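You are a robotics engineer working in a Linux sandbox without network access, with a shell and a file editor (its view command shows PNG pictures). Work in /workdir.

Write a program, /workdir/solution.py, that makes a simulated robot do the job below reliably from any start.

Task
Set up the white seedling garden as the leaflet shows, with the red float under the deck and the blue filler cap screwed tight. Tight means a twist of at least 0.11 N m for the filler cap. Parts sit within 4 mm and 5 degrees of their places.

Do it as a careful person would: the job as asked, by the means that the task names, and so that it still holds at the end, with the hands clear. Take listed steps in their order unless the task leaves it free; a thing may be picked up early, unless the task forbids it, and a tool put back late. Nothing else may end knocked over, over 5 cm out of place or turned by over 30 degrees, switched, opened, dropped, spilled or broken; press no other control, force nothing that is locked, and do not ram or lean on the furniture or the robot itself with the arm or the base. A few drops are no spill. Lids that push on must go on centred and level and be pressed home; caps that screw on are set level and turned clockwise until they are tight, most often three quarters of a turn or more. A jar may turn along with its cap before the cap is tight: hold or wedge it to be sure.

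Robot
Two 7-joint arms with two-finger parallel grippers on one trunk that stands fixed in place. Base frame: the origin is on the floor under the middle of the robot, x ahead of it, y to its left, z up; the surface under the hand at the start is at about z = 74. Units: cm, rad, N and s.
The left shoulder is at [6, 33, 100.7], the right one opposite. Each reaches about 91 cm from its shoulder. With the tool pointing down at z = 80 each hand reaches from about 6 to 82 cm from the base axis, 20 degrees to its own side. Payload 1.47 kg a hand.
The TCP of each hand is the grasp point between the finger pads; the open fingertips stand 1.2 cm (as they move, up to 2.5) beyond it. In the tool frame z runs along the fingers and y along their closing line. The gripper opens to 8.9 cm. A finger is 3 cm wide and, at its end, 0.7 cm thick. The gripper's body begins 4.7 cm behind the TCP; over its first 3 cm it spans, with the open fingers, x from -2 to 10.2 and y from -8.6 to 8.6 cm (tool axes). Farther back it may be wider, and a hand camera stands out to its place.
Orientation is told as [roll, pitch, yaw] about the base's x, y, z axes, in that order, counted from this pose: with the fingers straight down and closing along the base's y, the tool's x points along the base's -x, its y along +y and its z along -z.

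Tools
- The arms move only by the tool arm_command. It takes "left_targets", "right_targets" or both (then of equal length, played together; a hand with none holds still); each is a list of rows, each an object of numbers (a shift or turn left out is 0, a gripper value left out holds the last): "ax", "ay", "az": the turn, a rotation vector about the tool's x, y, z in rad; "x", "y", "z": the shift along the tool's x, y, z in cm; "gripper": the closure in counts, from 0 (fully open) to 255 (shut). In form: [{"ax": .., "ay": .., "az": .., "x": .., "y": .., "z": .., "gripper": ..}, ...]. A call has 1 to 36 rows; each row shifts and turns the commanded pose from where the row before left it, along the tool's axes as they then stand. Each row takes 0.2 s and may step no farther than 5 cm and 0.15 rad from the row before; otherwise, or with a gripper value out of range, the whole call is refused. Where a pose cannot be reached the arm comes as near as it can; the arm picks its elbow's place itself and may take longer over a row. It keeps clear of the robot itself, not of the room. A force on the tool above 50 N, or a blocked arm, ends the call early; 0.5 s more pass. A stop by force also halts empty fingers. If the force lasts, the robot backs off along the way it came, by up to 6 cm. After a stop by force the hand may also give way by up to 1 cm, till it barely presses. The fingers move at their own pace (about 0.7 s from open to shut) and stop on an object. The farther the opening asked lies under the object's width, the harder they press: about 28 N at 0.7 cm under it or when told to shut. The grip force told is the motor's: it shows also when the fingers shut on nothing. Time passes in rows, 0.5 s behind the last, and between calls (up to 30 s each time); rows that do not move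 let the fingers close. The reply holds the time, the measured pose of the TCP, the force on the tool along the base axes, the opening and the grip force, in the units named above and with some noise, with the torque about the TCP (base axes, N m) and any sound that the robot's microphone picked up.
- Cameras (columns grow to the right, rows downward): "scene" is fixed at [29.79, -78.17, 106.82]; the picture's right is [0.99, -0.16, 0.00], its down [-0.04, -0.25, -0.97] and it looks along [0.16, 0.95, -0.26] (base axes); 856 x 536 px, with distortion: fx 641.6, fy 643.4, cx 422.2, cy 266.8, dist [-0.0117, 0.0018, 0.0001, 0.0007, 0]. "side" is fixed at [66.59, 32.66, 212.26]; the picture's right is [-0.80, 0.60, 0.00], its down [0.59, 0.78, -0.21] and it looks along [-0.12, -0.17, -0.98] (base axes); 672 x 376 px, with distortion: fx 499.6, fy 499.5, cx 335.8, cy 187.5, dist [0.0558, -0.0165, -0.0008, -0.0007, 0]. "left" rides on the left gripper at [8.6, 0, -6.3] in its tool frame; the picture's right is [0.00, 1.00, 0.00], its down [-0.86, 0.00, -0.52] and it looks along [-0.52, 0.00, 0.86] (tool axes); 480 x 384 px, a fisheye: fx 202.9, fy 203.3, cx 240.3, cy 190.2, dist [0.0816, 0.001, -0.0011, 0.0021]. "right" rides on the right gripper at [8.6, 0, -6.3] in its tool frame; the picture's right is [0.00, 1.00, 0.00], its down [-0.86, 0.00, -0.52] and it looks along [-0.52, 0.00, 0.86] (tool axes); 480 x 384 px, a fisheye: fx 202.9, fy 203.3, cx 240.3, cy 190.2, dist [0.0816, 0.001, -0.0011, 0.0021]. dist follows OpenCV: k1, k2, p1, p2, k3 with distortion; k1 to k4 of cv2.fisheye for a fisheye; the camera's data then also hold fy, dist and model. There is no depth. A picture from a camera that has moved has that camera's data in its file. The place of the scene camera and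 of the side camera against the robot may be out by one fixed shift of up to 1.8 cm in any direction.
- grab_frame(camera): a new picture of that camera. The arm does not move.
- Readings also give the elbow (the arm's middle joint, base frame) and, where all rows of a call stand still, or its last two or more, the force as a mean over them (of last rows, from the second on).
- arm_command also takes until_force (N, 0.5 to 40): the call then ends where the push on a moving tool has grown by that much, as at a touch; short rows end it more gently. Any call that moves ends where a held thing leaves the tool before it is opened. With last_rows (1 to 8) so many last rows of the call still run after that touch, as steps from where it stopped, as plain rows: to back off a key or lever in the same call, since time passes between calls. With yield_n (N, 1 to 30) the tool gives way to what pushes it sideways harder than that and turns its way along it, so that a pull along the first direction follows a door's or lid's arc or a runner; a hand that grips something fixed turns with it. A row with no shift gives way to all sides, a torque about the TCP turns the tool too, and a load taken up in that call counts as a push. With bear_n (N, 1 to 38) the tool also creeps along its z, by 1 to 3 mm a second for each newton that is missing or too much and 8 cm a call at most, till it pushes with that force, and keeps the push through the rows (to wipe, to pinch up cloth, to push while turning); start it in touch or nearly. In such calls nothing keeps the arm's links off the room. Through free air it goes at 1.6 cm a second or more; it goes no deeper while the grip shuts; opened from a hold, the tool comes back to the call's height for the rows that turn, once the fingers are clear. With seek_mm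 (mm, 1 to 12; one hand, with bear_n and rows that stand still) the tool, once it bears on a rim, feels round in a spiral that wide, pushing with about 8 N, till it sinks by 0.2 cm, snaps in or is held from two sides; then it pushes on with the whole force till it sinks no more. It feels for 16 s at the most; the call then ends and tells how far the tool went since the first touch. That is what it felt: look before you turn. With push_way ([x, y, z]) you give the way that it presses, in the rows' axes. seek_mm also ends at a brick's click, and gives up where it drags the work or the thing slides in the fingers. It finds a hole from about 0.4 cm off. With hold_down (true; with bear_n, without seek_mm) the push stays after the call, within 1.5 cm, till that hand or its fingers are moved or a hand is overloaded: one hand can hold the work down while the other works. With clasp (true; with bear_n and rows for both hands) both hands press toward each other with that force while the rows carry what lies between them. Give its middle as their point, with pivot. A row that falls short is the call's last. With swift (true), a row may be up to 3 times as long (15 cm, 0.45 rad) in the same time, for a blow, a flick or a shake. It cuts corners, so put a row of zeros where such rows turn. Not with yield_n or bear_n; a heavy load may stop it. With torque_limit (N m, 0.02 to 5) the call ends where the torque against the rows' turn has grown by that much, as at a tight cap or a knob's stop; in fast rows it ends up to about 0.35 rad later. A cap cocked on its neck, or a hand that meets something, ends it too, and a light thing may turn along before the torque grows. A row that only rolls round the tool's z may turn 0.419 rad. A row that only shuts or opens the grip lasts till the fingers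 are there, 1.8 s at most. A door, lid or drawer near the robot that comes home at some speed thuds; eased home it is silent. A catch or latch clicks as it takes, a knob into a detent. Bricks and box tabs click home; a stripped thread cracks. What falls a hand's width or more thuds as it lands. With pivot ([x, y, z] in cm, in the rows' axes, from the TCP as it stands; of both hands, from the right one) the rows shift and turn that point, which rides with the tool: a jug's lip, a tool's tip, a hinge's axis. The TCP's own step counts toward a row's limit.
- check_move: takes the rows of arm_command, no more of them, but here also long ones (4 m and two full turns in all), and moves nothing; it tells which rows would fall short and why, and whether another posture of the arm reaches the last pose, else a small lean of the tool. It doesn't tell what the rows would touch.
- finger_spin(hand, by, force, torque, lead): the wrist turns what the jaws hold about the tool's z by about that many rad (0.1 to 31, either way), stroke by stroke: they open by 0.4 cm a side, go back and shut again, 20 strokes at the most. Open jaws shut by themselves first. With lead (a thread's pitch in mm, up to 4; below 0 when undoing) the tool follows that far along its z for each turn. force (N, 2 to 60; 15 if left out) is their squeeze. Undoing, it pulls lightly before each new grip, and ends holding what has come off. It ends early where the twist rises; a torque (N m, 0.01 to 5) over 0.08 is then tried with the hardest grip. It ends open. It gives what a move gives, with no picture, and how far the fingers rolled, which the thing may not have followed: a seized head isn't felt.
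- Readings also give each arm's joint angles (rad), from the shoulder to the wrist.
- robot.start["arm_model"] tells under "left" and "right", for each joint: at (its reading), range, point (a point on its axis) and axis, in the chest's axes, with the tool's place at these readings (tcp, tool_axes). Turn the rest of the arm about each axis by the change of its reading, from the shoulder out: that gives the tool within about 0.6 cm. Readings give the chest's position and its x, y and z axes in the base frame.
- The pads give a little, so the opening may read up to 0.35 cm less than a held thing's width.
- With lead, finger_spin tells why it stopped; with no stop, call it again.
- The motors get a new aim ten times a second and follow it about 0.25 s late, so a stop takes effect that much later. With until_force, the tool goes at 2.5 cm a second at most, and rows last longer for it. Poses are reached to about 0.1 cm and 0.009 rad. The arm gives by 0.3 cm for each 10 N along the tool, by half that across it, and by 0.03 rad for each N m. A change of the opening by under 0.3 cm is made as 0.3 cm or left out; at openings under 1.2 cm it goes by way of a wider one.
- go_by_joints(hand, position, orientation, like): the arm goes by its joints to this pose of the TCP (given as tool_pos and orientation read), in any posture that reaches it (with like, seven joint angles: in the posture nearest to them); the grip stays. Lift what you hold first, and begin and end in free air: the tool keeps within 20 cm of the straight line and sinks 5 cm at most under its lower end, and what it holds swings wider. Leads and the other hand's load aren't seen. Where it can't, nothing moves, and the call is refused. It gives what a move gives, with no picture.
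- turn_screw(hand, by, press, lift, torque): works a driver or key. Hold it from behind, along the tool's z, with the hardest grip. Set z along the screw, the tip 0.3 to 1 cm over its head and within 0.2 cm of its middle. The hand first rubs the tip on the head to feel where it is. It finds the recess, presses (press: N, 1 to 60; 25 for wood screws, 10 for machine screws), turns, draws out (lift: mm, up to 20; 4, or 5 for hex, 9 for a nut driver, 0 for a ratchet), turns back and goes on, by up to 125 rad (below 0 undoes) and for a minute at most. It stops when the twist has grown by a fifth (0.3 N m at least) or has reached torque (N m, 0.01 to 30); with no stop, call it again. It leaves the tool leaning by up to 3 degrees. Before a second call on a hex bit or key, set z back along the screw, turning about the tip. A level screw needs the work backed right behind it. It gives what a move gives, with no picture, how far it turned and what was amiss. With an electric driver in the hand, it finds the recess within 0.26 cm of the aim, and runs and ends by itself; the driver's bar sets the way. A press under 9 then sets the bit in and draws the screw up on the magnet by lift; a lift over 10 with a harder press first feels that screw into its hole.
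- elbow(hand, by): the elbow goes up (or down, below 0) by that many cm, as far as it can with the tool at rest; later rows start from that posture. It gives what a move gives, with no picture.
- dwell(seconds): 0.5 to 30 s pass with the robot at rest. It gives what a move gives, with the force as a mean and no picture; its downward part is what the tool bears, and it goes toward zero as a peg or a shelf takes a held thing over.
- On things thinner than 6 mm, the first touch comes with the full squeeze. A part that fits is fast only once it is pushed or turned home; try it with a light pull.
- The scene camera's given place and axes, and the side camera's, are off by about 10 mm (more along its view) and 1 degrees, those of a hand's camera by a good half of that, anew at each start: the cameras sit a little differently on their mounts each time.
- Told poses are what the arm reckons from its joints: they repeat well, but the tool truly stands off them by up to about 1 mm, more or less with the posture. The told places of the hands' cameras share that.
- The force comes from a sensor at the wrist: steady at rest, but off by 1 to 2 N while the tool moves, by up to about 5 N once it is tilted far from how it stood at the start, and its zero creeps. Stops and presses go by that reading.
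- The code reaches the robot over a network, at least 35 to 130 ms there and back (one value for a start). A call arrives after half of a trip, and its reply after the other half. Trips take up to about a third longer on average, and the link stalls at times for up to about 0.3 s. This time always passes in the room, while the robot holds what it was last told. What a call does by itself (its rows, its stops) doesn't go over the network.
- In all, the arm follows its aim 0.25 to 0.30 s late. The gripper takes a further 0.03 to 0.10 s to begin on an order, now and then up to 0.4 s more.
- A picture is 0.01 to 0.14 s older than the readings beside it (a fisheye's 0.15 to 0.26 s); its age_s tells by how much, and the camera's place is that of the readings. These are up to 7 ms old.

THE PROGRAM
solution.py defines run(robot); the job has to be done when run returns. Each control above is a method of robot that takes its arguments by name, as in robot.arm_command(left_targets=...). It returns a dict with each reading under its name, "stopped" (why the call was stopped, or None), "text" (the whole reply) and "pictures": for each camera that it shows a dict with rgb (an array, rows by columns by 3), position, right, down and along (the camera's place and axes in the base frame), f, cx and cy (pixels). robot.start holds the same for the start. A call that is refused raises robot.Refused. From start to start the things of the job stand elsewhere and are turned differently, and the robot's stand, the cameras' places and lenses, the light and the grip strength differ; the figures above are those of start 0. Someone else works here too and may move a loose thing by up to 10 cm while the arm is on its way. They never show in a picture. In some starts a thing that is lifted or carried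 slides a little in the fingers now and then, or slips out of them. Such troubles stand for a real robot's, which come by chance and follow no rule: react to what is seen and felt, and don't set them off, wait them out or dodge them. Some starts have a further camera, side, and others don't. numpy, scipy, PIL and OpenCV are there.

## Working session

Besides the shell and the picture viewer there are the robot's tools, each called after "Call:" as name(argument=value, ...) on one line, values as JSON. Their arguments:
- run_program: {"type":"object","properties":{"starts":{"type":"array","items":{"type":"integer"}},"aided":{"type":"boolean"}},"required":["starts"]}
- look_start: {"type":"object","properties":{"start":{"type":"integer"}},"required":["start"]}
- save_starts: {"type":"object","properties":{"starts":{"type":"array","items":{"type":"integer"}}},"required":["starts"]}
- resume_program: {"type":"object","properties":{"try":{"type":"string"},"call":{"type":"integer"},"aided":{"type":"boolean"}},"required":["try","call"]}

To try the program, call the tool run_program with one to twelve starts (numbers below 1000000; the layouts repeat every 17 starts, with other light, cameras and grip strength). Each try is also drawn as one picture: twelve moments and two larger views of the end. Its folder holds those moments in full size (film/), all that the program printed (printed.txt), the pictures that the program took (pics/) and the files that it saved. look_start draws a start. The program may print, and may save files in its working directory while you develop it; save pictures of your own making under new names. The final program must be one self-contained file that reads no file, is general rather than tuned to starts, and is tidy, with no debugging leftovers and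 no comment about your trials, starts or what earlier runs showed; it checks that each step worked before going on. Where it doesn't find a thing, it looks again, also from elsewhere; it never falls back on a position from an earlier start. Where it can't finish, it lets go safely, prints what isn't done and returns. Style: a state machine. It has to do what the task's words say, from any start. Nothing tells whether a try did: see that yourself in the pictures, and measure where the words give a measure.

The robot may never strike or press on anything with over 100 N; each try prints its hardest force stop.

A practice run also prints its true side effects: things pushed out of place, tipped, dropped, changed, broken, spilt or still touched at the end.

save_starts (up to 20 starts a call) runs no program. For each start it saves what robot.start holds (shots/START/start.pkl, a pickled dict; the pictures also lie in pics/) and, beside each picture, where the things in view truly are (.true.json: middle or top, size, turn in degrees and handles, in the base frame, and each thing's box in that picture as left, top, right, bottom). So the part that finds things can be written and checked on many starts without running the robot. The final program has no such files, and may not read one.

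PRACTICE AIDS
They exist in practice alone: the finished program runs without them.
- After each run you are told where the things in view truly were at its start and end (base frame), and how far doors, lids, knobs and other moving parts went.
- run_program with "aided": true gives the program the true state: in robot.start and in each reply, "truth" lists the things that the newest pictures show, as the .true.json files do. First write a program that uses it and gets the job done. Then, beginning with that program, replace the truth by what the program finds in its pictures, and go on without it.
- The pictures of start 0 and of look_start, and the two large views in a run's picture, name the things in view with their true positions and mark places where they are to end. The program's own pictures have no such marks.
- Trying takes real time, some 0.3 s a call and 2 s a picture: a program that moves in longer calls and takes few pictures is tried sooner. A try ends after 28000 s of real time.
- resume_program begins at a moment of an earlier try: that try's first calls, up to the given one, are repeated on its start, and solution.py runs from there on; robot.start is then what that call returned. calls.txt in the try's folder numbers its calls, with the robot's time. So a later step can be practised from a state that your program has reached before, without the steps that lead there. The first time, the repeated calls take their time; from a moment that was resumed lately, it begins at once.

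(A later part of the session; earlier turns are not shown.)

View /workdir/runs/057_start314/film.png

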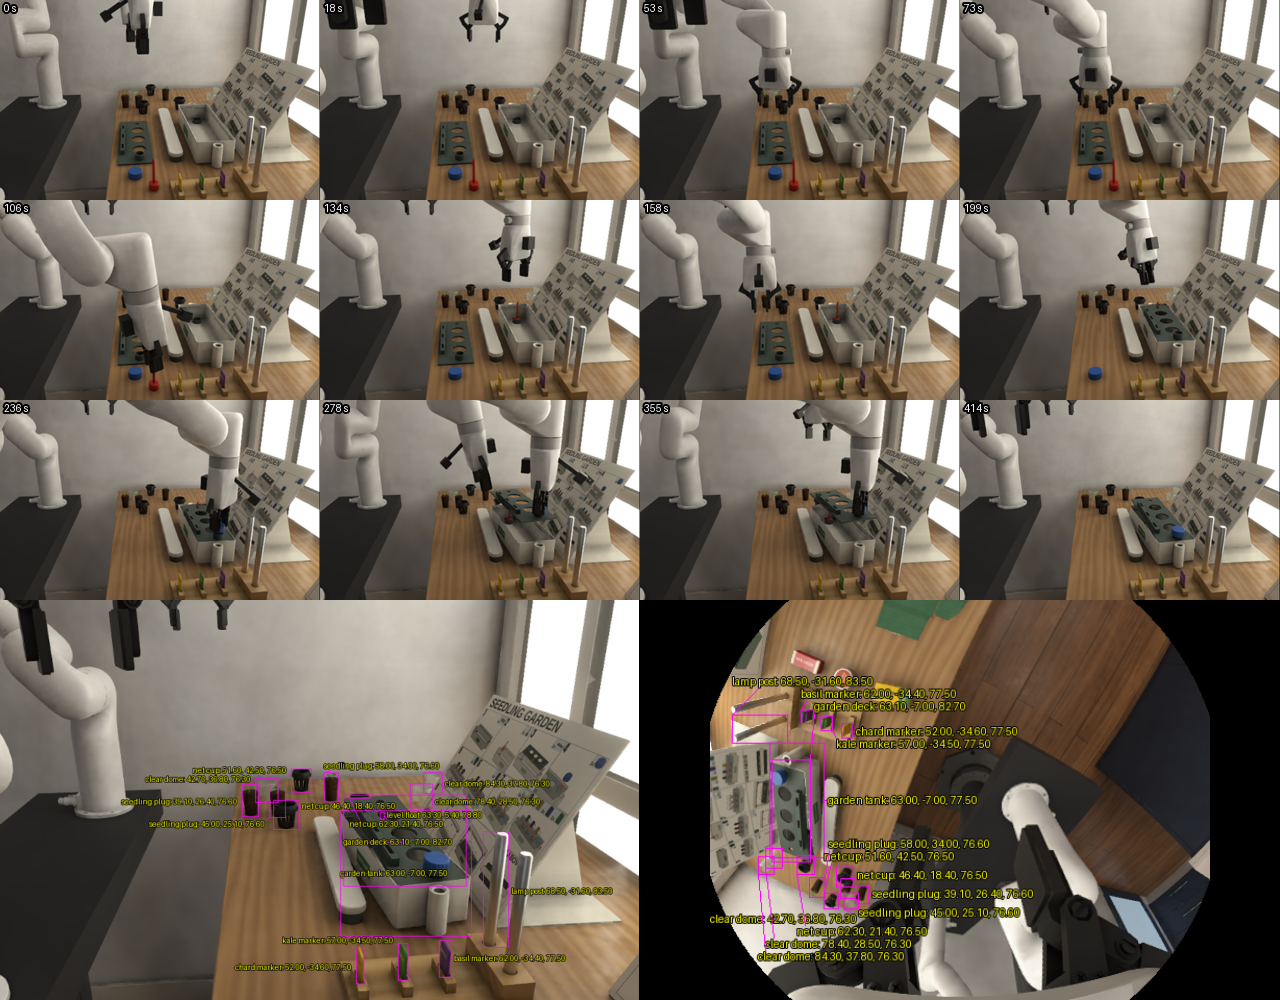

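View /tmp/s314.png

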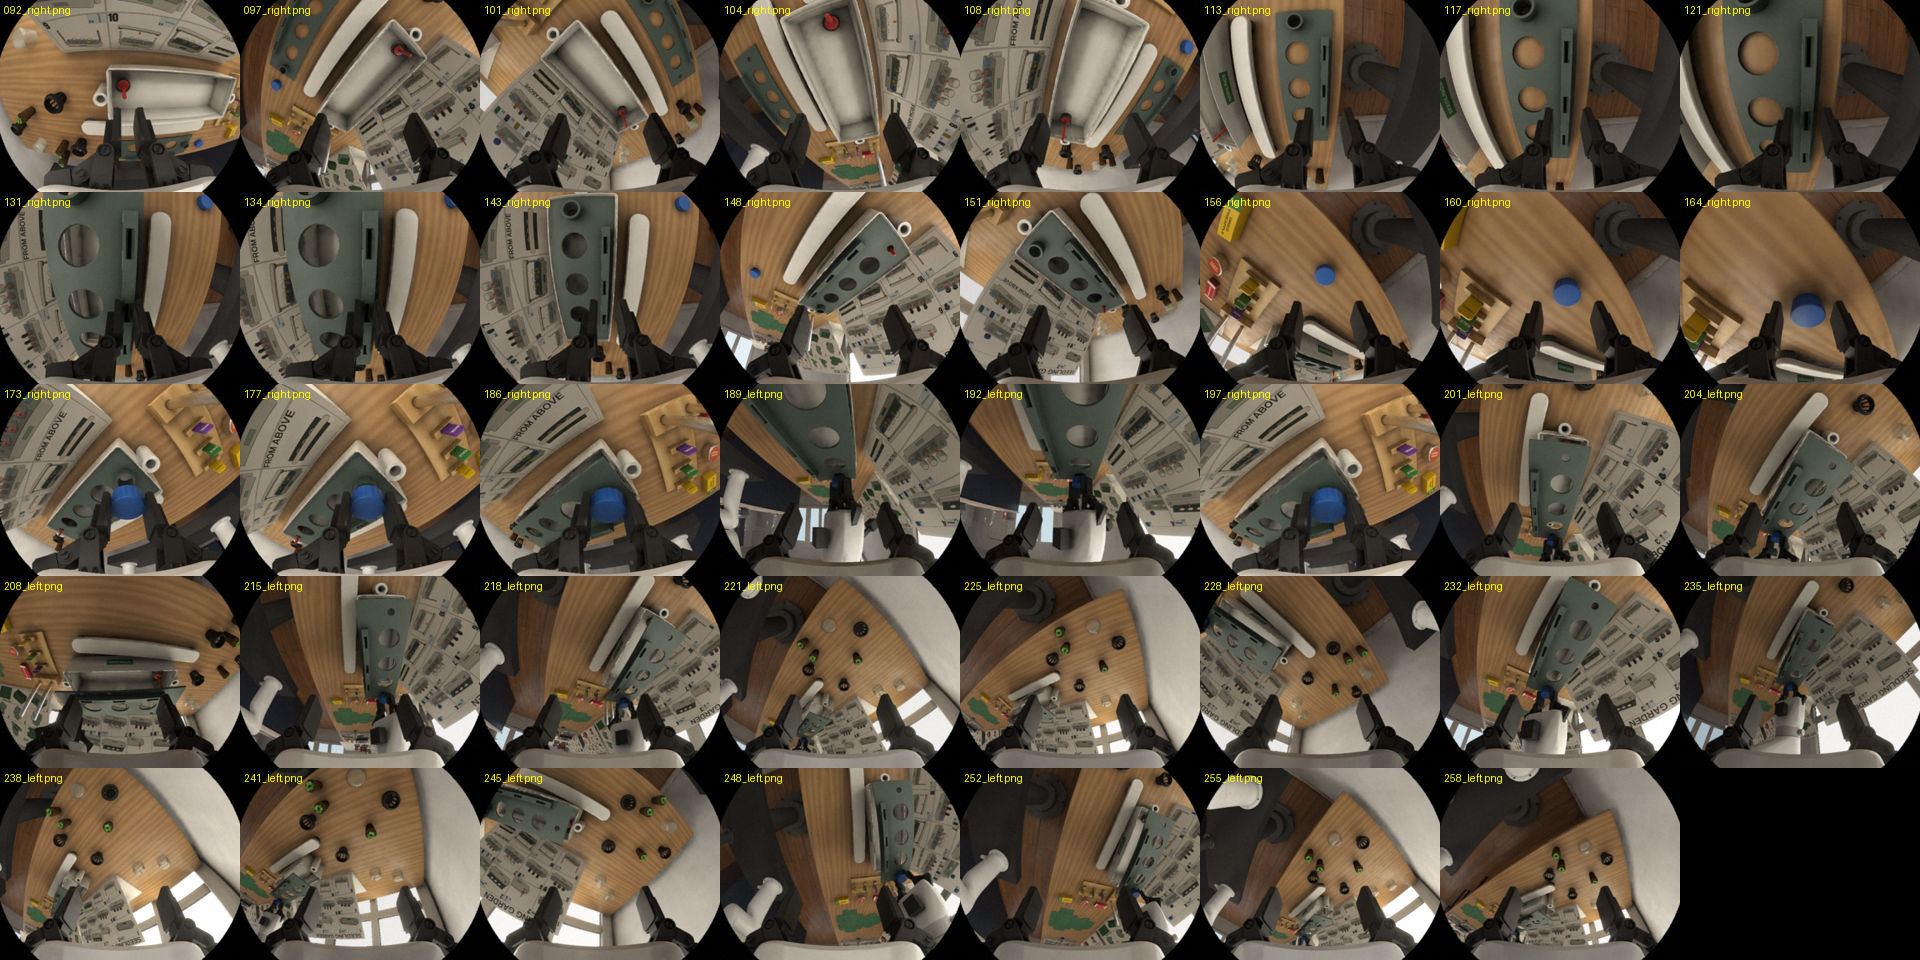

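```bash
cd /workdir && cat src/j_job.py
```

```text
# ---------------------------------------------------------------- the state machine

TOUCH, TIGHT, LEEWAY = 4.0, 0.2, 0.25
MOST_SETBACKS, MOST_STROKES = 10, 40
# The cap would lift the deck, unless it is first turned back so far past where it was set on.
UNHOOK = 0.25
# Where to aim in turn, against the seat, when a part lands on a rim.
FEEL = ((0, 0), (0.15, 0), (-0.15, 0), (0, 0.15), (0, -0.15), (0.3, 0), (-0.3, 0))
# Shifts along the tool's x and z, and turns about its y, by which a part may have slid.
SMALL_SLIDES = list(product((-1.2, 0, 1.2), (-1.2, 0, 1.2), (0,)))
LONG_SLIDES = [(x, 0, 0) for x in (-9, -7, -5, -3, 3, 5, 7, 9)]
ALL_SLIDES = list(product((-1.6, 0, 1.6), (-4.5, -3, -1.5, 0, 1.5), (-0.8, -0.4, 0, 0.4, 0.8)))


class Job:
    """Each state is a method that returns the next state; a Setback leads to recover."""

    def __init__(self, robot):
        self.room = Room(robot)
        self.mirages, self.setbacks, self.record, self.patience = [], 0, 0, 0
        self.step = self.part = self.plan = self.origin = self.held = self.heading = None
        self.targets, self.views, self.misses, self.strokes, self.usual_share = [], [], 0, 0, 1.0

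    def run(self, state):
        while state:
            try:
                state = state()
            except (Setback, self.room.robot.Refused) as trouble:
                print(f"Setback: {trouble}")
                self.setbacks += 1
                state = self.recover if self.setbacks < MOST_SETBACKS else self.finish

    @property
    def hand(self):
        return self.plan.hand

    @property
    def destination(self):
        return self.room.seat_of(self.step)

    @property
    def blind(self):
        """Whether the held part hides its base from the hand's camera, or that looks too flat."""
        return self.step.long or self.plan.hold[2, :3] @ CAMERA_SIGHT > -0.4

    def open_steps(self):
        """The steps that are still to do, stage by stage."""
        stages = ([step for step in stage if step.name not in self.room.placed] for stage in STAGES)
        return [stage for stage in stages if stage]

    def lookouts(self):
        """Points over the table, on each hand's side, that show all of it between them."""
        return [np.array([x, y, TABLE]) for x in (58, 72, 46) for y in (-22, 24)]

    # Finding the parts

    def survey(self):
        """Find all things on the table, and how the hands' cameras sit."""
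        room = self.room
        room.things, room.unknown, views = [], UNSURVEYED, list(room.first_views)
        for hand, point in zip((room.right, room.left), self.lookouts()[2 * (self.setbacks % 3):]):
            views += hand.look_round(point, 44, (0, hand.arm.sign * np.pi / 2, np.pi))
            hand.rest()
        deck, tank = Thing(DECK), Thing(TANK)
        for deck.frame, _ in spot(deck, views, [], STANDING, room.top)[:1]:
            frames = [deck.frame @ spin for spin in spins(2)]
            deck.frame = fit_from(frames, deck, views[2:3], [], with_mount(1.0)).frame
        room.things.append(deck)
        room.calibrate(room.right, deck, views, 1.0)
        room.calibrate(room.left, deck, views, 0.1)
        room.find_table([view for view in views if view.hand is room.left])
        if room.add(lambda: Thing(BAR), views) + room.add(lambda: tank, views) + room.add(loaded_rack, views):
            raise Setback("the tank, the lamp bar or the rack isn't to be seen")
        room.orient(tank, views)
        behind = (tank.frame[0, 3] + 5, room.top[0, 1] - 10), room.top[1]
        room.add(leaflet, views, 2, behind, yaws=np.arange(-1.8, -1.3, 0.05))
        room.unknown = []
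        for hand in room.hands:
            close = hand.look_round(deck.frame[:3, 3], 22, np.arange(4) * np.pi / 2)
            hand.rest()
            room.calibrate(hand, deck, close, 0.1, 0.3)
            views += close
        for kind, count in ((FLOAT, 1), (CAP, 1), (CUP, 3), (PLUG, 3), (DOME, 3)):
            room.missing.update((part, []) for part in room.add(lambda: Thing(kind), views, count))
        room.map_strangers(views)
        room.tank = room.placed["tank"] = tank
        self.setbacks = 0
        return self.choose

    def search(self):
        """Look for what is missing: first round where it was last known, then all over."""
        room, views, tried = self.room, [], {}
        last = [np.r_[thing.middle[:2], TABLE] for thing, haunts in room.missing.items() if haunts]
        for point, distance in chain(product(last[:1], [34]), product(self.lookouts(), [44])):
            views = views[-3:] + room.look(point, distance)
            if views:
                room.take_stock(views)
                for thing in list(room.missing):
                    room.refind(thing, views, tried.setdefault(thing, list(self.mirages)))
            if not room.missing:
                return self.examine if self.plan and self.hand.riders else self.choose
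        print(f"The {next(iter(room.missing)).name} is nowhere to be seen.")
        return self.finish

    # Taking a part to its seat

    def choose(self):
        """Take up the next open step, with the part last handled or the one with farthest to go."""
        room = self.room
        if room.missing:
            return self.search
        if not self.open_steps():
            return self.finish
        options = [(step, part) for step in self.open_steps()[0] for part in room.things
                   if part.kind is step.kind and part not in room.placed.values()]
        for step, part in options:
            if step.kind is not CAP and is_at(part, room.seat_of(step)):
                part.mount(room.placed[step.base], step.seat)
                room.placed[step.name] = part
                return self.choose
        options.sort(key=lambda option: -norm((room.seat_of(option[0]) - option[1].frame)[:3, 3]))
        strays = [option for option in options if option[1] is self.part]
        others = [option for option in options if option[1] is not self.part]
        for plan in filter(None, chain(plans_for(room, strays), plans_for(room, others))):
            self.plan, self.part, self.step = plan._replace(leeway=LEEWAY), plan.part, plan.step
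            return self.approach
        _, part = (strays + others)[0]
        print(f"No hand has a way to take the {part.name} from where it seems to be.")
        self.mirages.append(part.middle)
        room.miss(part)
        return self.reconsider()

    def approach(self):
        """Bring the open hand over the part, and see whether it is still there."""
        room, hand, part = self.room, self.hand, self.part
        hand.other.rest()
        if self.plan.slide is None and self.step.base and self.blind:
            seat = self.destination
            views = hand.look_round(seat[:3, 3], 20, yaw_of(seat) + np.array([0, np.pi]))
            room.refit(room.tank, views or room.look(seat[:3, 3], 26), 0.5)
        way = way_to_part(self.plan, room.obstacles(hand, [part]))
        if np.isinf(way.cost):
            return self.reconsider()
        part.frame = way.frame
        hand.set_opening(self.plan.grip.opening)
        hand.travel(way.joints)
        self.views = [hand.picture()]
        room.refit(part, self.views, 0.5)
        return self.grasp if self.plan.slide is None else self.draw

    def grasp(self):
        """Reach in with another look on the way, close the fingers and lift the part."""
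        room, hand, part = self.room, self.hand, self.part
        grip, hold = self.plan.grip, self.plan.hold
        hand.shift(raised(part.frame @ hold, 7.5))
        for height in (3.5, 0):
            if hand.shift(raised(part.frame @ hold, height), until_force=TOUCH):
                raise Setback(f"the hand met something on its way to the {part.name}")
            self.views.append(hand.picture())
            room.refit(part, self.views, 0.1)
        hand.shift(part.frame @ hold)
        if part.lies_flat:
            hand.shift(raised(hand.frame, -0.5), step=0.1, until_force=2)
            hand.shift(raised(hand.frame, 0.1))
        hand.set_opening(0)
        if abs(hand.opening - grip.width + 0.15) > 0.45:
            raise Setback(f"the fingers didn't close on the {part.name}")
        self.origin, self.misses, self.usual_share, self.patience = part.frame, 0, 1.0, self.setbacks + 2
        self.targets = [self.step, *places_aside(room, part), aside(part.kind, part.frame)]
        part.mount(hand)
        part.local = pose((0, -carry(part.local, grip.point)[1], 0)) @ part.local
        if part.kind is CAP and self.step.base and is_at(part, raised(self.destination, 0.35)):
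            return self.tighten
        if hand.shift(raised(hand.frame, PICK_RISE), step=2.5) or not hand.grips:
            raise Setback(f"the {part.name} didn't come along")
        return self.carry

    def carry(self):
        """Bring the part over the first of its targets that it can reach as it is held."""
        room, hand = self.room, self.hand
        self.held = self.part.local
        for target in self.targets:
            for drop in np.arange(target.drop, max(target.drop, target.fall) + 0.1, 0.7):
                self.step = target._replace(drop=drop)
                plan = self.plan._replace(step=self.step, hold=inverse(self.held))
                way = way_to_seat(plan, room.obstacles(hand))
                if np.isfinite(way.cost):
                    self.heading = pose(rotation=self.destination[:3, :3].T @ way.frame[:3, :3])
                    with suppress(Unreachable):
                        hand.travel(way.joints)
                        return self.aim if target.base else self.put_down
        raise Setback(f"there is no way to put the {self.part.name} anywhere")

    def goal(self, height):
        """The tool's pose that holds the part so high over its seat."""
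        seat = self.destination @ pose((*FEEL[self.misses % len(FEEL)], 0)) @ self.heading
        return raised(seat, height) @ inverse(self.part.local)

    def height(self):
        """How far the held part is above where the fingers should bring it."""
        return (self.part.frame - self.destination)[2, 3] - self.step.drop

    def fit_load(self, views, others, slides):
        """The matches of the held part where it is thought to be, and where it may have slid."""
        hand, part = self.hand, self.part
        held, slides = (HELD_LONG, slides + LONG_SLIDES) if part.kind in (DECK, BAR) else (HELD, slides)
        kept = fit(part, views, others, held, hand.frame)
        if min(kept.share, kept.crosswise) > 0.75:
            return kept, kept
        frames = [hand.frame @ nudge((x, 0, z, 0, swing, 0)) @ part.local for x, z, swing in slides]
        return kept, fit_from(frames, part, views, others, np.maximum(SLID, held), hand.frame)

    def aim(self):
        """Measure the seat, and the part in the fingers, and line them up."""
        room, hand, part, step = self.room, self.hand, self.part, self.step
        views = []
        for doubt in (0.5, 0.1):
            views.append(hand.picture())
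            part.local = self.held
            if not hand.grips:
                raise Setback(f"the {part.name} isn't in the hand")
            kept, slid = self.fit_load([view.carried() for view in views], [], SMALL_SLIDES)
            least = min(self.usual_share - 0.15, max(0.45, slid.share - 0.22))
            if kept.share < least or not is_at(part, kept.frame, 1.3):
                self.usual_share = kept.share
                raise Setback(f"the {part.name} seems to have slid in the fingers")
            if kept.share > (0.55 if step.long else 0.7):
                part.frame = kept.frame
            if not self.blind:
                room.refit(room.tank, views, doubt)
            if hand.shift(self.goal(max(step.lead, step.drop) + 0.7), until_force=TOUCH):
                raise Setback(f"the {part.name} met something over its seat")
        return self.seat

    def seat(self):
        """Lower the part into its seat; if it stays on a rim, aim anew, a little to one side."""
        hand, step = self.hand, self.step
        hand.shift(self.goal(step.drop - 0.4 * bool(step.push)), step=0.2, until_force=TOUCH)
        if step.push:
            seek = {"seek_mm": step.seek} if step.seek and self.height() > step.play else {}
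            hand.press(step.push, **seek)
            hand.ease()
        if not hand.grips:
            raise Setback(f"the {step.name} slipped out")
        if abs(self.height()) < step.play:
            self.strokes = 0
            return self.tighten if step.kind is CAP else self.release
        if step.kind is CAP:
            hand.swing(self.part.middle, UNHOOK, 0.09)
        hand.shift(raised(hand.frame, step.lead + 2.5 - step.drop - self.height()), step=0.5)
        self.misses += 1
        if self.misses == len(FEEL):
            raise Setback(f"the {step.name} doesn't go in")
        return self.examine if self.misses == (1 if step.seek else 3) else self.aim

    def tighten(self):
        """Turn the cap clockwise, stroke by stroke, bearing down so that the tank stays put."""
        room, hand, cap = self.room, self.hand, self.part
        grip, hold = self.plan.grip, self.plan.hold
        centre = self.destination[:3, 3] + 0.15 * UP
        obstacles = room.obstacles(hand, room.tank.group())
        for self.strokes in range(self.strokes + 1, self.strokes + MOST_STROKES):
            slack, first = hand.twist(centre), hand.frame
            angle = hand.swing_room(centre, -1, hand.beads(), obstacles) + 0.3
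            if angle < 0 and hand.swing(centre, angle, 0.09, torque_limit=0.15, **hand.bearing(6)):
                for _ in range(7):
                    hand.swing(centre, -0.06, 0.03, **hand.bearing(6))
                    if hand.twist(centre) - slack > TIGHT:
                        hand.ease()
                        if self.strokes > 1:
                            return self.release
                        hand.swing(centre, yaw_of(first @ inverse(hand.frame)) % (2 * np.pi) + UNHOOK, 0.09)
                        raise Setback("the cap is cocked on its neck")
            hand.ease()
            hand.set_opening(grip.width + RELEASE_ROOM)
            hand.shift(upright(*centre, yaw_of(cap.frame)) @ hold)
            hand.swing(centre, hand.swing_room(centre, 1, hand.beads(), obstacles), 0.14)
            hand.shift(upright(*centre, yaw_of(cap.frame)) @ hold)
            hand.set_opening(0)
            cap.local = inverse(hold)
            if not hand.grips:
                break
        self.let_go()
        raise Setback("the cap doesn't get tight")

    def let_go(self):
        hand = self.hand
        hand.set_opening(self.plan.grip.width + RELEASE_ROOM)
        self.part.mount(None)
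        hand.shift(raised(hand.frame, 7), step=2)

    def release(self):
        self.let_go()
        self.part.mount(self.room.placed[self.step.base], self.step.seat)
        return self.check

    def check(self):
        """See that the part has its seat; at a stage's end, that all in sight still have theirs.

        The domes get their last check before the lamp bar shades them.
        """
        room, part, kind = self.room, self.part, self.step.kind
        views, stage_done = [self.hand.picture()], len(self.open_steps()[0]) == 1
        room.placed[self.step.name] = part
        room.refit(room.tank, views, 0.4)
        if stage_done or not room.is_seated(part, views):
            tall = kind in (POST, BAR)
            views += room.look(room.tank.middle + 4 * UP, 30 if tall else 24,
                               (-0.6, 0.6), 0.55 if kind is FLOAT else 0.8,
                               wrap(yaw_of(room.tank.frame) + np.pi / 2, np.pi))
            room.refit(room.tank, views, 0.1)
            kinds = [FLOAT, *MARKERS, POST, DOME if kind is POST else BAR] if tall else [kind]
            for name, other in list(room.placed.items()):
                if other.kind in kinds and not room.confirm(other, views):
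                    room.miss(room.placed.pop(name))
        if room.missing:
            raise Setback(f"the {next(iter(room.missing)).name} isn't in its seat")
        if len(room.placed) > self.record:
            self.record, self.setbacks, self.mirages = len(room.placed), 0, []
        return self.choose

    # Mending what went wrong

    def examine(self):
        """Have the other hand's camera tell how the part sits in the fingers."""
        room, hand, part = self.room, self.hand, self.part
        own = hand.picture()
        views = room.look(part.middle, 24, (-1.2, -0.4, 0.4, 1.2), 1.0)
        hand.other.rest()
        others = room.scenery([part]) + hand.solids(hand.joints)
        kept, slid = self.fit_load([own] + views, others, ALL_SLIDES)
        if not hand.grips:
            raise Setback(f"the {part.name} isn't in the hand")
        if slid.share > max(1.1 * kept.share, FOUND):
            part.frame = slid.frame
            self.usual_share = fit(part, [own], [], HELD, hand.frame).share
        elif kept.share > FOUND:
            part.frame = kept.frame
        if views and self.blind:
            room.refit(room.tank, views, 0.3)
        return self.carry

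    def draw(self):
        """Press on a part that the fingers can't get round, and slide it into the open."""
        hand, part, plan = self.hand, self.part, self.plan
        hand.shift(raised(part.frame @ plan.hold, 2), until_force=TOUCH)
        if not hand.shift(raised(part.frame @ plan.hold, -2), step=0.2, until_force=TOUCH):
            raise Setback(f"the fingers didn't come down on the {part.name}")
        start = hand.frame
        hand.shift(pose(plan.slide) @ start, step=0.4, **hand.bearing(8))
        part.frame = pose((hand.frame - start)[:3, 3] * (1, 1, 0)) @ part.frame
        hand.shift(raised(hand.frame, PICK_RISE))
        self.room.refit(part, [hand.picture()], 0.8)
        return self.reconsider()

    def reconsider(self):
        """Choose anew after a move that brought no part to its seat."""
        self.setbacks += 1
        return self.choose if self.setbacks < MOST_SETBACKS else self.finish

    def put_down(self):
        """Set the part on the table, and see how it comes to rest."""
        hand = self.hand
        self.misses = 0
        hand.shift(self.goal(self.step.drop + 3))
        hand.shift(self.goal(self.step.drop - 1), step=0.3, until_force=TOUCH)
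        hand.ease()
        self.let_go()
        self.room.miss(self.part)
        return self.reconsider()

    def recover(self):
        """Get the hand clear. A held part is carried on, or put down; any other is looked for."""
        room, part = self.room, self.part
        if not room.tank:
            return self.survey
        if self.plan and self.hand.riders and self.hand.grips:
            self.hand.shift(raised(self.hand.frame, 3), until_force=8)
            if room.missing:
                return self.search
            if self.misses >= len(FEEL) or self.setbacks > self.patience:
                self.targets = [target for target in self.targets if not target.base] or self.targets
            return self.examine
        if self.plan and part not in room.placed.values():
            if self.hand.opening < self.plan.grip.width + 0.3:
                self.hand.set_opening(self.plan.grip.width + RELEASE_ROOM)
            if self.hand.frame[2, 3] < part.middle[2] + 8:
                self.hand.shift(raised(self.hand.frame, 8), until_force=8)
            if self.hand.riders:
                room.miss(part, self.origin, self.destination)
            elif part in room.things:
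                room.miss(part)
        return self.choose

    def finish(self):
        """Leave the hands empty and clear, and tell what isn't done."""
        troubles = (Setback, self.room.robot.Refused)
        for hand in self.room.hands:
            with suppress(*troubles):
                if hand.riders:
                    hand.shift(raised(hand.frame, TABLE - self.part.floor), step=0.5, until_force=TOUCH)
                    self.let_go()
        for hand in sorted(self.room.hands, key=lambda hand: -hand.frame[0, 3]):
            with suppress(*troubles):
                hand.rest()
        left = [step.name for stage in self.open_steps() for step in stage]
        print("Not done: " + ", ".join(left) if left else "The garden is set up.")


def run(robot):
    job = Job(robot)
    job.run(job.survey)
```

```bash
cd /workdir && cat dev/log.py; cat build.sh; cat tt.sh; sed -n 1,75p src/i_plan.py
```

```text
import pickle, os, traceback, time, io, base64, zlib
np.set_printoptions(precision=2, suppress=True, linewidth=200)
LOG, SNAPS, DEV = [], {}, {'job': None, 'stop': None}
_trace = open('trace.txt', 'w')
def note(*a): print(*a, file=_trace, flush=True)
def six(f): return np.r_[f[:3, 3], np.degrees(turn_of(f))]
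KINDS = {k.name: k for k in [TANK, DECK, FLOAT, CAP, CUP, PLUG, DOME, POST, BAR, RACK, STAND, SHEET] + MARKERS}
def room_state(room):
    ix = lambda b: None if b is None else b.side if isinstance(b, Hand) else room.things.index(b) if b in room.things else None
    return dict(things=[(t.name, ix(t.base), t.local if ix(t.base) is not None else t.frame) for t in room.things], top=room.top,
                hands=[(h.correction, h.doubt, h.wood, h.home) for h in room.hands])
def set_room(room, s):
    room.things = [Thing(KINDS[n]) for n, _, _ in s['things']]; room.top = s['top']; room.unknown = []; room.missing = {}; room.placed = {}; room.tank = next((t for t in room.things if t.kind is TANK), None)
    for h, (h.correction, h.doubt, h.wood, h.home) in zip(room.hands, s['hands']): h.riders = []
    for t, (_, b, local) in zip(room.things, s['things']):
        t.mount(None if b is None else getattr(room, b) if isinstance(b, str) else room.things[b], local)
def plain(r): return {k: v for k, v in r.items() if k not in ('pictures', 'text')}
class _P(pickle.Pickler):
    def persistent_id(s, o):
        if isinstance(o, type) and globals().get(o.__name__) is o: return 'class ' + o.__name__
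        if isinstance(o, Kind): return 'kind ' + o.name
        if isinstance(o, Hand): return 'hand ' + o.side
        if isinstance(o, View): return 'none -'
def snapshot(job):
    room = job.room; f = io.BytesIO()
    _P(f).dump(({k: v for k, v in vars(job).items() if k not in ('room', 'views')}, {k: v for k, v in vars(room).items() if k not in ('robot', 'readings', 'left', 'right', 'hands')},
                [{k: v for k, v in vars(h).items() if k not in ('room', 'arm')} for h in room.hands]))
    return dict(blob=f.getvalue(), start=DEV['start'], readings=plain(room.readings))
def restore(robot, s):
    DEV['start'] = s['start']
    room = Room.__new__(Room); room.robot, room.readings = robot, s['start']
    room.left, room.right = room.hands = [Hand(room, side) for side in HANDS]
    room.readings = {**s['readings'], 'stopped': None}
    class U(pickle.Unpickler):
        def persistent_load(s, i):
            a, b = i.split(' ', 1)
            return globals()[b] if a == 'class' else KINDS[b] if a == 'kind' else getattr(room, b) if a == 'hand' else None
    j, r, hs = U(io.BytesIO(s['blob'])).load()
    job = Job.__new__(Job); job.room, job.views = room, []; vars(job).update(j); vars(room).update(r)
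    for h, d in zip(room.hands, hs): vars(h).update(d)
    if 'placed' in j: room.placed = j['placed']
    return job
class Counted:
    def __init__(s, robot): s.r, s.n, s.start, s.Refused = robot, 0, robot.start, robot.Refused
    def __getattr__(s, name):
        def f(**a):
            s.n += 1
            r = getattr(s.r, name)(**a)
            if name == 'grab_frame': DEV['truth'] = r.get('truth')
            return r
        return f
_view_init = View.__init__
def _logged(self, hand, picture):
    _view_init(self, hand, picture)
    self.number = len(LOG)
    LOG.append((hand.side, plain(hand.room.readings), dict(picture, truth=DEV.get('truth')), room_state(hand.room)))
    note(f'  pic {self.number}')
View.__init__ = _logged
_call = Room.call
def _told(self, control, **a):
    t = self.readings['time_s']; s = _call(self, control, **a); r = self.readings
    side = a.get('hand') or ('left' if 'left_targets' in a else 'right')
    if control == 'go_by_joints':
        note(f"  go {side} {np.array(a['position'])} q {np.array(r[side+'_joint angles'])} dq {np.abs(np.array(r[side+'_joint angles'])-a['like']).max():.2f} dp {norm(np.array(r[side+'_tool_pos'])-a['position']):.2f} w {r[side+'_gripper_width']} {r['time_s']-t:.1f}s {s or ''}")
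    elif control == 'dwell' and DEV.get('state') == 'tighten' and r[DEV['job'].hand.side + '_torque'][2] > 0.05:
        note('  dwell', r[DEV['job'].hand.side + '_wrist_force'], r[DEV['job'].hand.side + '_torque'])
    elif control != 'dwell':
        o = {k: v for k, v in a.items() if not k.endswith('targets') and k not in ('push_way', 'pivot')}
        note(f"  {control[:3]} {o or ''} {r[side+'_tool_pos']} m{(getattr(self, side).frame - getattr(self, side).aim)[:3, 3]} F {r[side+'_wrist_force']} T {r[side+'_torque']} w {r[side+'_gripper_width']} g {r[side+'_grip_force']} el {np.array(r[side+'_elbow'])[1]} {r['time_s']-t:.1f}s {(s or '')[:17] + (s or '')[28:90]}".replace(', ', ','))
    extra = [(k, v) for k, v in r.items() if k not in ('pictures', 'text', 'stopped', 'time_s', 'truth') and not k.startswith(('left', 'right', 'chest', 'stopped'))]
    if extra and extra != DEV.get('extra'): note('     !', extra)
    DEV['extra'] = extra
    if any('leant' in k for k, _ in extra): _print('LEANT', extra[0][0])
    if DEV.get('text'): note(r['text'])
    return s
Room.call = _told
TRUE = {'tank': ('tank', 3.5), 'deck': ('deck', 1.1), 'float': ('float', 4.1), 'net cup': ('cup', 2.5), 'plug': ('plug', 2.6), 'dome': ('dome', 2.3), 'post': ('post', 8.5), 'marker': ('marker', 2.3)}
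def error(thing, frame):
    k = TRUE.get(thing.name if 'marker' not in thing.name else 'marker'); T = DEV.get('truth')
    if not k or not T: return ''
    T = T['things'] if isinstance(T, dict) else T
    e = [carry(frame, (0, 0, k[1])) - t['centre'] for t in T if k[0] in t['name']]
    return f' e {min(e, key=norm).round(1)}' if e and min(map(norm, e)) < 4 else ''
_fit = fit
def fit(thing, views, others, spread, pivot=None, alone=False):
    m = _fit(thing, views, others, spread, pivot, alone)
    if DEV['job'] and DEV.get('state') not in ('survey', 'search') and not DEV.get('quiet') and not (np.ndim(spread) == 1 and spread[0] == 0.05):
        p = thing.frame if pivot is None else pivot
        d = inverse(p) @ m.frame @ inverse(thing.frame) @ p
        note(f"    fit {thing.name} {m.share:.2f} {m.hits:.0f} d {six(d)}{error(thing, m.frame)}")
    return m
_fit_from = fit_from
def fit_from(frames, thing, views, others, spread, pivot=None):
    DEV['quiet'] = True; m = _fit_from(frames, thing, views, others, spread, pivot); DEV['quiet'] = False
    p = thing.frame if pivot is None else pivot
    note(f"    best {thing.name} {m.share:.2f} {m.hits:.0f} d {six(inverse(p) @ m.frame @ inverse(thing.frame) @ p)} lean {lean_of(m.frame):.2f}{error(thing, m.frame)}")
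    return m
_find = Room.find
def find(self, thing, views, area, rest=STANDING, **o):
    r = _find(self, thing, views, area, rest, **o)
    if r: note(f"    find {thing.name} lean {lean_of(rest):.1f} z {rest[2, 3]:.0f}", *[f"{m.weight:.0f}{m.frame[:2, 3].round(1)}" for m in sorted(r, key=lambda m: -m.weight)[:3]])
    return r
Room.find = find
_seated = Room.is_seated
def is_seated(self, part, views):
    r = _seated(self, part, views)
    if not r: note('    DOUBT', part.name, len(views))
    return r
Room.is_seated = is_seated
_pin = Room.pin_down
def pin_down(self, thing, views):
    r = _pin(self, thing, views); note('    PIN', thing.name, r, thing.middle, f'lean {lean_of(thing.frame):.2f}', error(thing, thing.frame)); return r
Room.pin_down = pin_down
_print = print
def print(*a, **k):
    if not k: _print('SAY', *a, file=_trace, flush=True)
    _print(*a, **k) if k or not str(a[0]).startswith('Setback') and len(str(a[0])) < 60 else None
def dump():
    pickle.dump(LOG, open('log.pkl', 'wb')); pickle.dump(SNAPS, open('snaps.pkl', 'wb'))
def traced(name):
    inner = getattr(Job, name)
    def state(job):
        n = job.room.robot.n + DEV.get('offset', 0); DEV['state'] = name
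        SNAPS[n, name] = snapshot(job)
        if DEV['stop'] and DEV['stop'](job, name): return None
        o = f"[{n}] {name.upper()} t={job.room.readings['time_s']:.0f}"
        if name == 'approach': o += f" {(job.step or job.part).name} {job.part.frame[:2,3]} {job.hand.side} tilt {lean_of(job.plan.hold @ pose(rotation=TOOL_DOWN)):.2f}{'' if not job.step or job.step.base else ' ASIDE'}{'' if job.plan.slide is None else ' DRAW'}"
        if name in ('release', 'tighten'): o += f" off {six(inverse(job.room.seat_of(job.step)) @ job.part.frame)}"
        note(o)
        return inner(job)
    state.__name__ = name
    setattr(Job, name, state)
for _n in 'survey choose approach grasp carry aim seat tighten release check search recover examine put_down draw finish'.split():
    if hasattr(Job, _n): traced(_n)
RESUME = None
def run(robot):
    robot = Counted(robot); t0 = time.process_time()
    try:
        if RESUME:
            (DEV['offset'], name), s = pickle.loads(zlib.decompress(base64.b64decode(RESUME))); job = restore(robot, s)
        else:
            DEV['start'] = plain(robot.start); job = Job(robot); name = 'survey'
        DEV['job'] = job
        job.run(getattr(job, name))
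    except Exception:
        traceback.print_exc()
    note('cpu', time.process_time() - t0)
    dump()
#!/bin/bash
# build.sh [dev files...] : concatenates src/*.py (+ dev files) into solution.py
cd /workdir; cat src/*.py "$@" | cat -s > /tmp/s.py
python3 - <<'P'
import re
s=open('/tmp/s.py').read()
s=re.sub(r'\n+(?=(def |class |# -----))',lambda m:'\n\n\n',s)
s=re.sub(r'(# -----[^\n]*)\n+(?=def |class )',r'\1\n\n',s)
s=re.sub(r'(\n    [^\n]*\n)\n(?=[A-Z#])',r'\1\n\n',s)
open('/workdir/solution.py','w').write(s.rstrip()+'\n')
P
python3 -m py_compile solution.py && wc -l solution.py
#!/bin/bash
# tt.sh RUN_startN from to [width] : trace between two calls
awk -v a=$2 -v b=$3 '/^\[/{c=substr($1,2)+0} c>=a&&c<b' runs/$1/trace.txt | grep -v "^  go\|^  arm  .*g 0\.[0-9] el" | sed 's/  */ /g; s/ T \[[^]]*\]//; s/ el [-0-9.]*//; s/ m\[[^]]*\]//; s/stopped in row/STOP/; s/until_force/uf/' | cut -c1-${4:-120}


# ---------------------------------------------------------------- the leaflet's steps

# A part goes to its seat on the part of an earlier step, its base. It comes in from lead above
# the seat. It is pressed home with push, after feeling round by seek if it lands on a rim. Where
# the fingers don't fit it is let go at drop above the seat, and from up to fall if it has slid.
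# It is in once its height is right to within play. A long part hides its base from the camera.
Step = namedtuple("Step", "name kind base seat lead push seek drop fall play long",
                  defaults=(0, 0, 0, 0, 0.4, False))
PLACES = ("at the float's end", "in the middle", "at the cap's end")


def in_holes(kind, z, lead, **options):
    return [Step(f"{kind.name} {place}", kind, "deck", pose((x, HOLE_Y, z)), lead, **options)
            for place, x in zip(PLACES, HOLE_XS)]


STAGES = [
    [Step("float", FLOAT, "tank", pose((STEM_X, HOLE_Y, FLOOR)), 1.7, drop=0.1, fall=1.5, play=0.8)],
    [Step("deck", DECK, "tank", pose((0, 0, LEDGE)), 2.7, push=6, long=True)],
    [Step("filler cap", CAP, "deck", pose((NECK_X, HOLE_Y, 0.65)), 1.6, push=7, seek=4, drop=0.7)],
    in_holes(CUP, PLATE - 3.75, 3.75, drop=0.8, fall=3.0, play=1.5),
    in_holes(PLUG, PLATE - 3.35, 4.6, drop=0.7, fall=6.0, play=1.9),
    in_holes(DOME, PLATE + 0.4, 3.0, push=7, seek=4),
    [Step(kind.name, kind, "deck", upright(x, RAIL_Y, 0.7, np.pi / 2), 1.2, push=5)
     for kind, x in zip(MARKERS, HOLE_XS)],
    [Step(f"post {place}", POST, "tank", pose((x, 0, 3.0)), 3.5, push=8, seek=4, play=1.7)
     for place, x in zip(PLACES[::2], (-SOCKET_X, SOCKET_X))],
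    [Step("lamp bar", BAR, "tank", pose((0, 0, 18.3)), 1.7, push=8, seek=4, long=True)]]


def aside(kind, seat):
    """A step of no stage, that puts a part down so that it can be gripped anew."""
    return Step(kind.name, kind, None, seat, 0, drop=0.1, fall=5.0)


def places_aside(room, part):
    """Steps that stand or lay the part on a free spot of the table, the steadier way first."""
    kind, steps = part.kind, []
    for lean in (0, LYING)[:len(kind.leans)] if 0 in kind.leans else (LYING, 0):
        model = Thing(kind, resting(kind, lean, TABLE))
        rest = pose(model.middle * (-1, -1, 0)) @ model.frame
        for x, y, _ in room.free_spots(part, norm((model.outline - model.middle)[:, :2]).max()):
            steps += [aside(kind, pose((x, y, 0)) @ spin @ rest) for spin in spins(4 if lean else 1)]
    return steps


# ---------------------------------------------------------------- choosing a grip

# A tool that is tilted about its closing line reaches farther, and can stand a lying part up.
# Above zero the camera is on top.
TILTS = (0.0, 0.15, -0.15, 0.3, -0.3, 0.38, -0.38, 0.45, -0.45, 0.52, 0.6, 0.69, 0.78, 0.9)
RIGHTING_TILTS = (0.0, 0.3, -0.3, 0.6, -0.6, 0.8, 1.0, 1.15)
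# To press on a part: the tool's tilt, and how far from their middle the shut fingers touch it.
PRESSES = [(0, 1.1), (0, -1.1)] + [(tilt, 1.3 * np.sign(tilt)) for tilt in TILTS]
PICK_RISE, RELEASE_ROOM, SLIDES = 9.0, 0.8, (5.0, 10.0, 16.0)
LEANING, TOPPLED = 0.12, 0.6

# hold is the tool's pose in the part's frame. With a slide, the part is only drawn so far. Once
# a plan is under way, the hand may come closer to things by leeway than it was planned to.
Plan = namedtuple("Plan", "part step hand grip hold slide leeway", defaults=(None, 0))
# A straight way down to a part, or a seat, at frame; joints is the posture at its top.
Way = namedtuple("Way", "cost frame joints")


def hold_of(grip, tilt):
    """The tool's pose with the fingers' lowest corner at the grip's point."""
    level = unit(np.cross(grip.closing, UP))
    heading = np.c_[level, grip.closing, np.cross(level, grip.closing)]
    rotation = heading @ turn((0, tilt, 0)) @ TOOL_DOWN
    tip = grip.point + heading @ (-0.85 * np.sin(tilt), 0, 1.5 * abs(np.sin(tilt)))
    return pose(tip - fingertip(grip.width) * rotation[:, 2], rotation)
```

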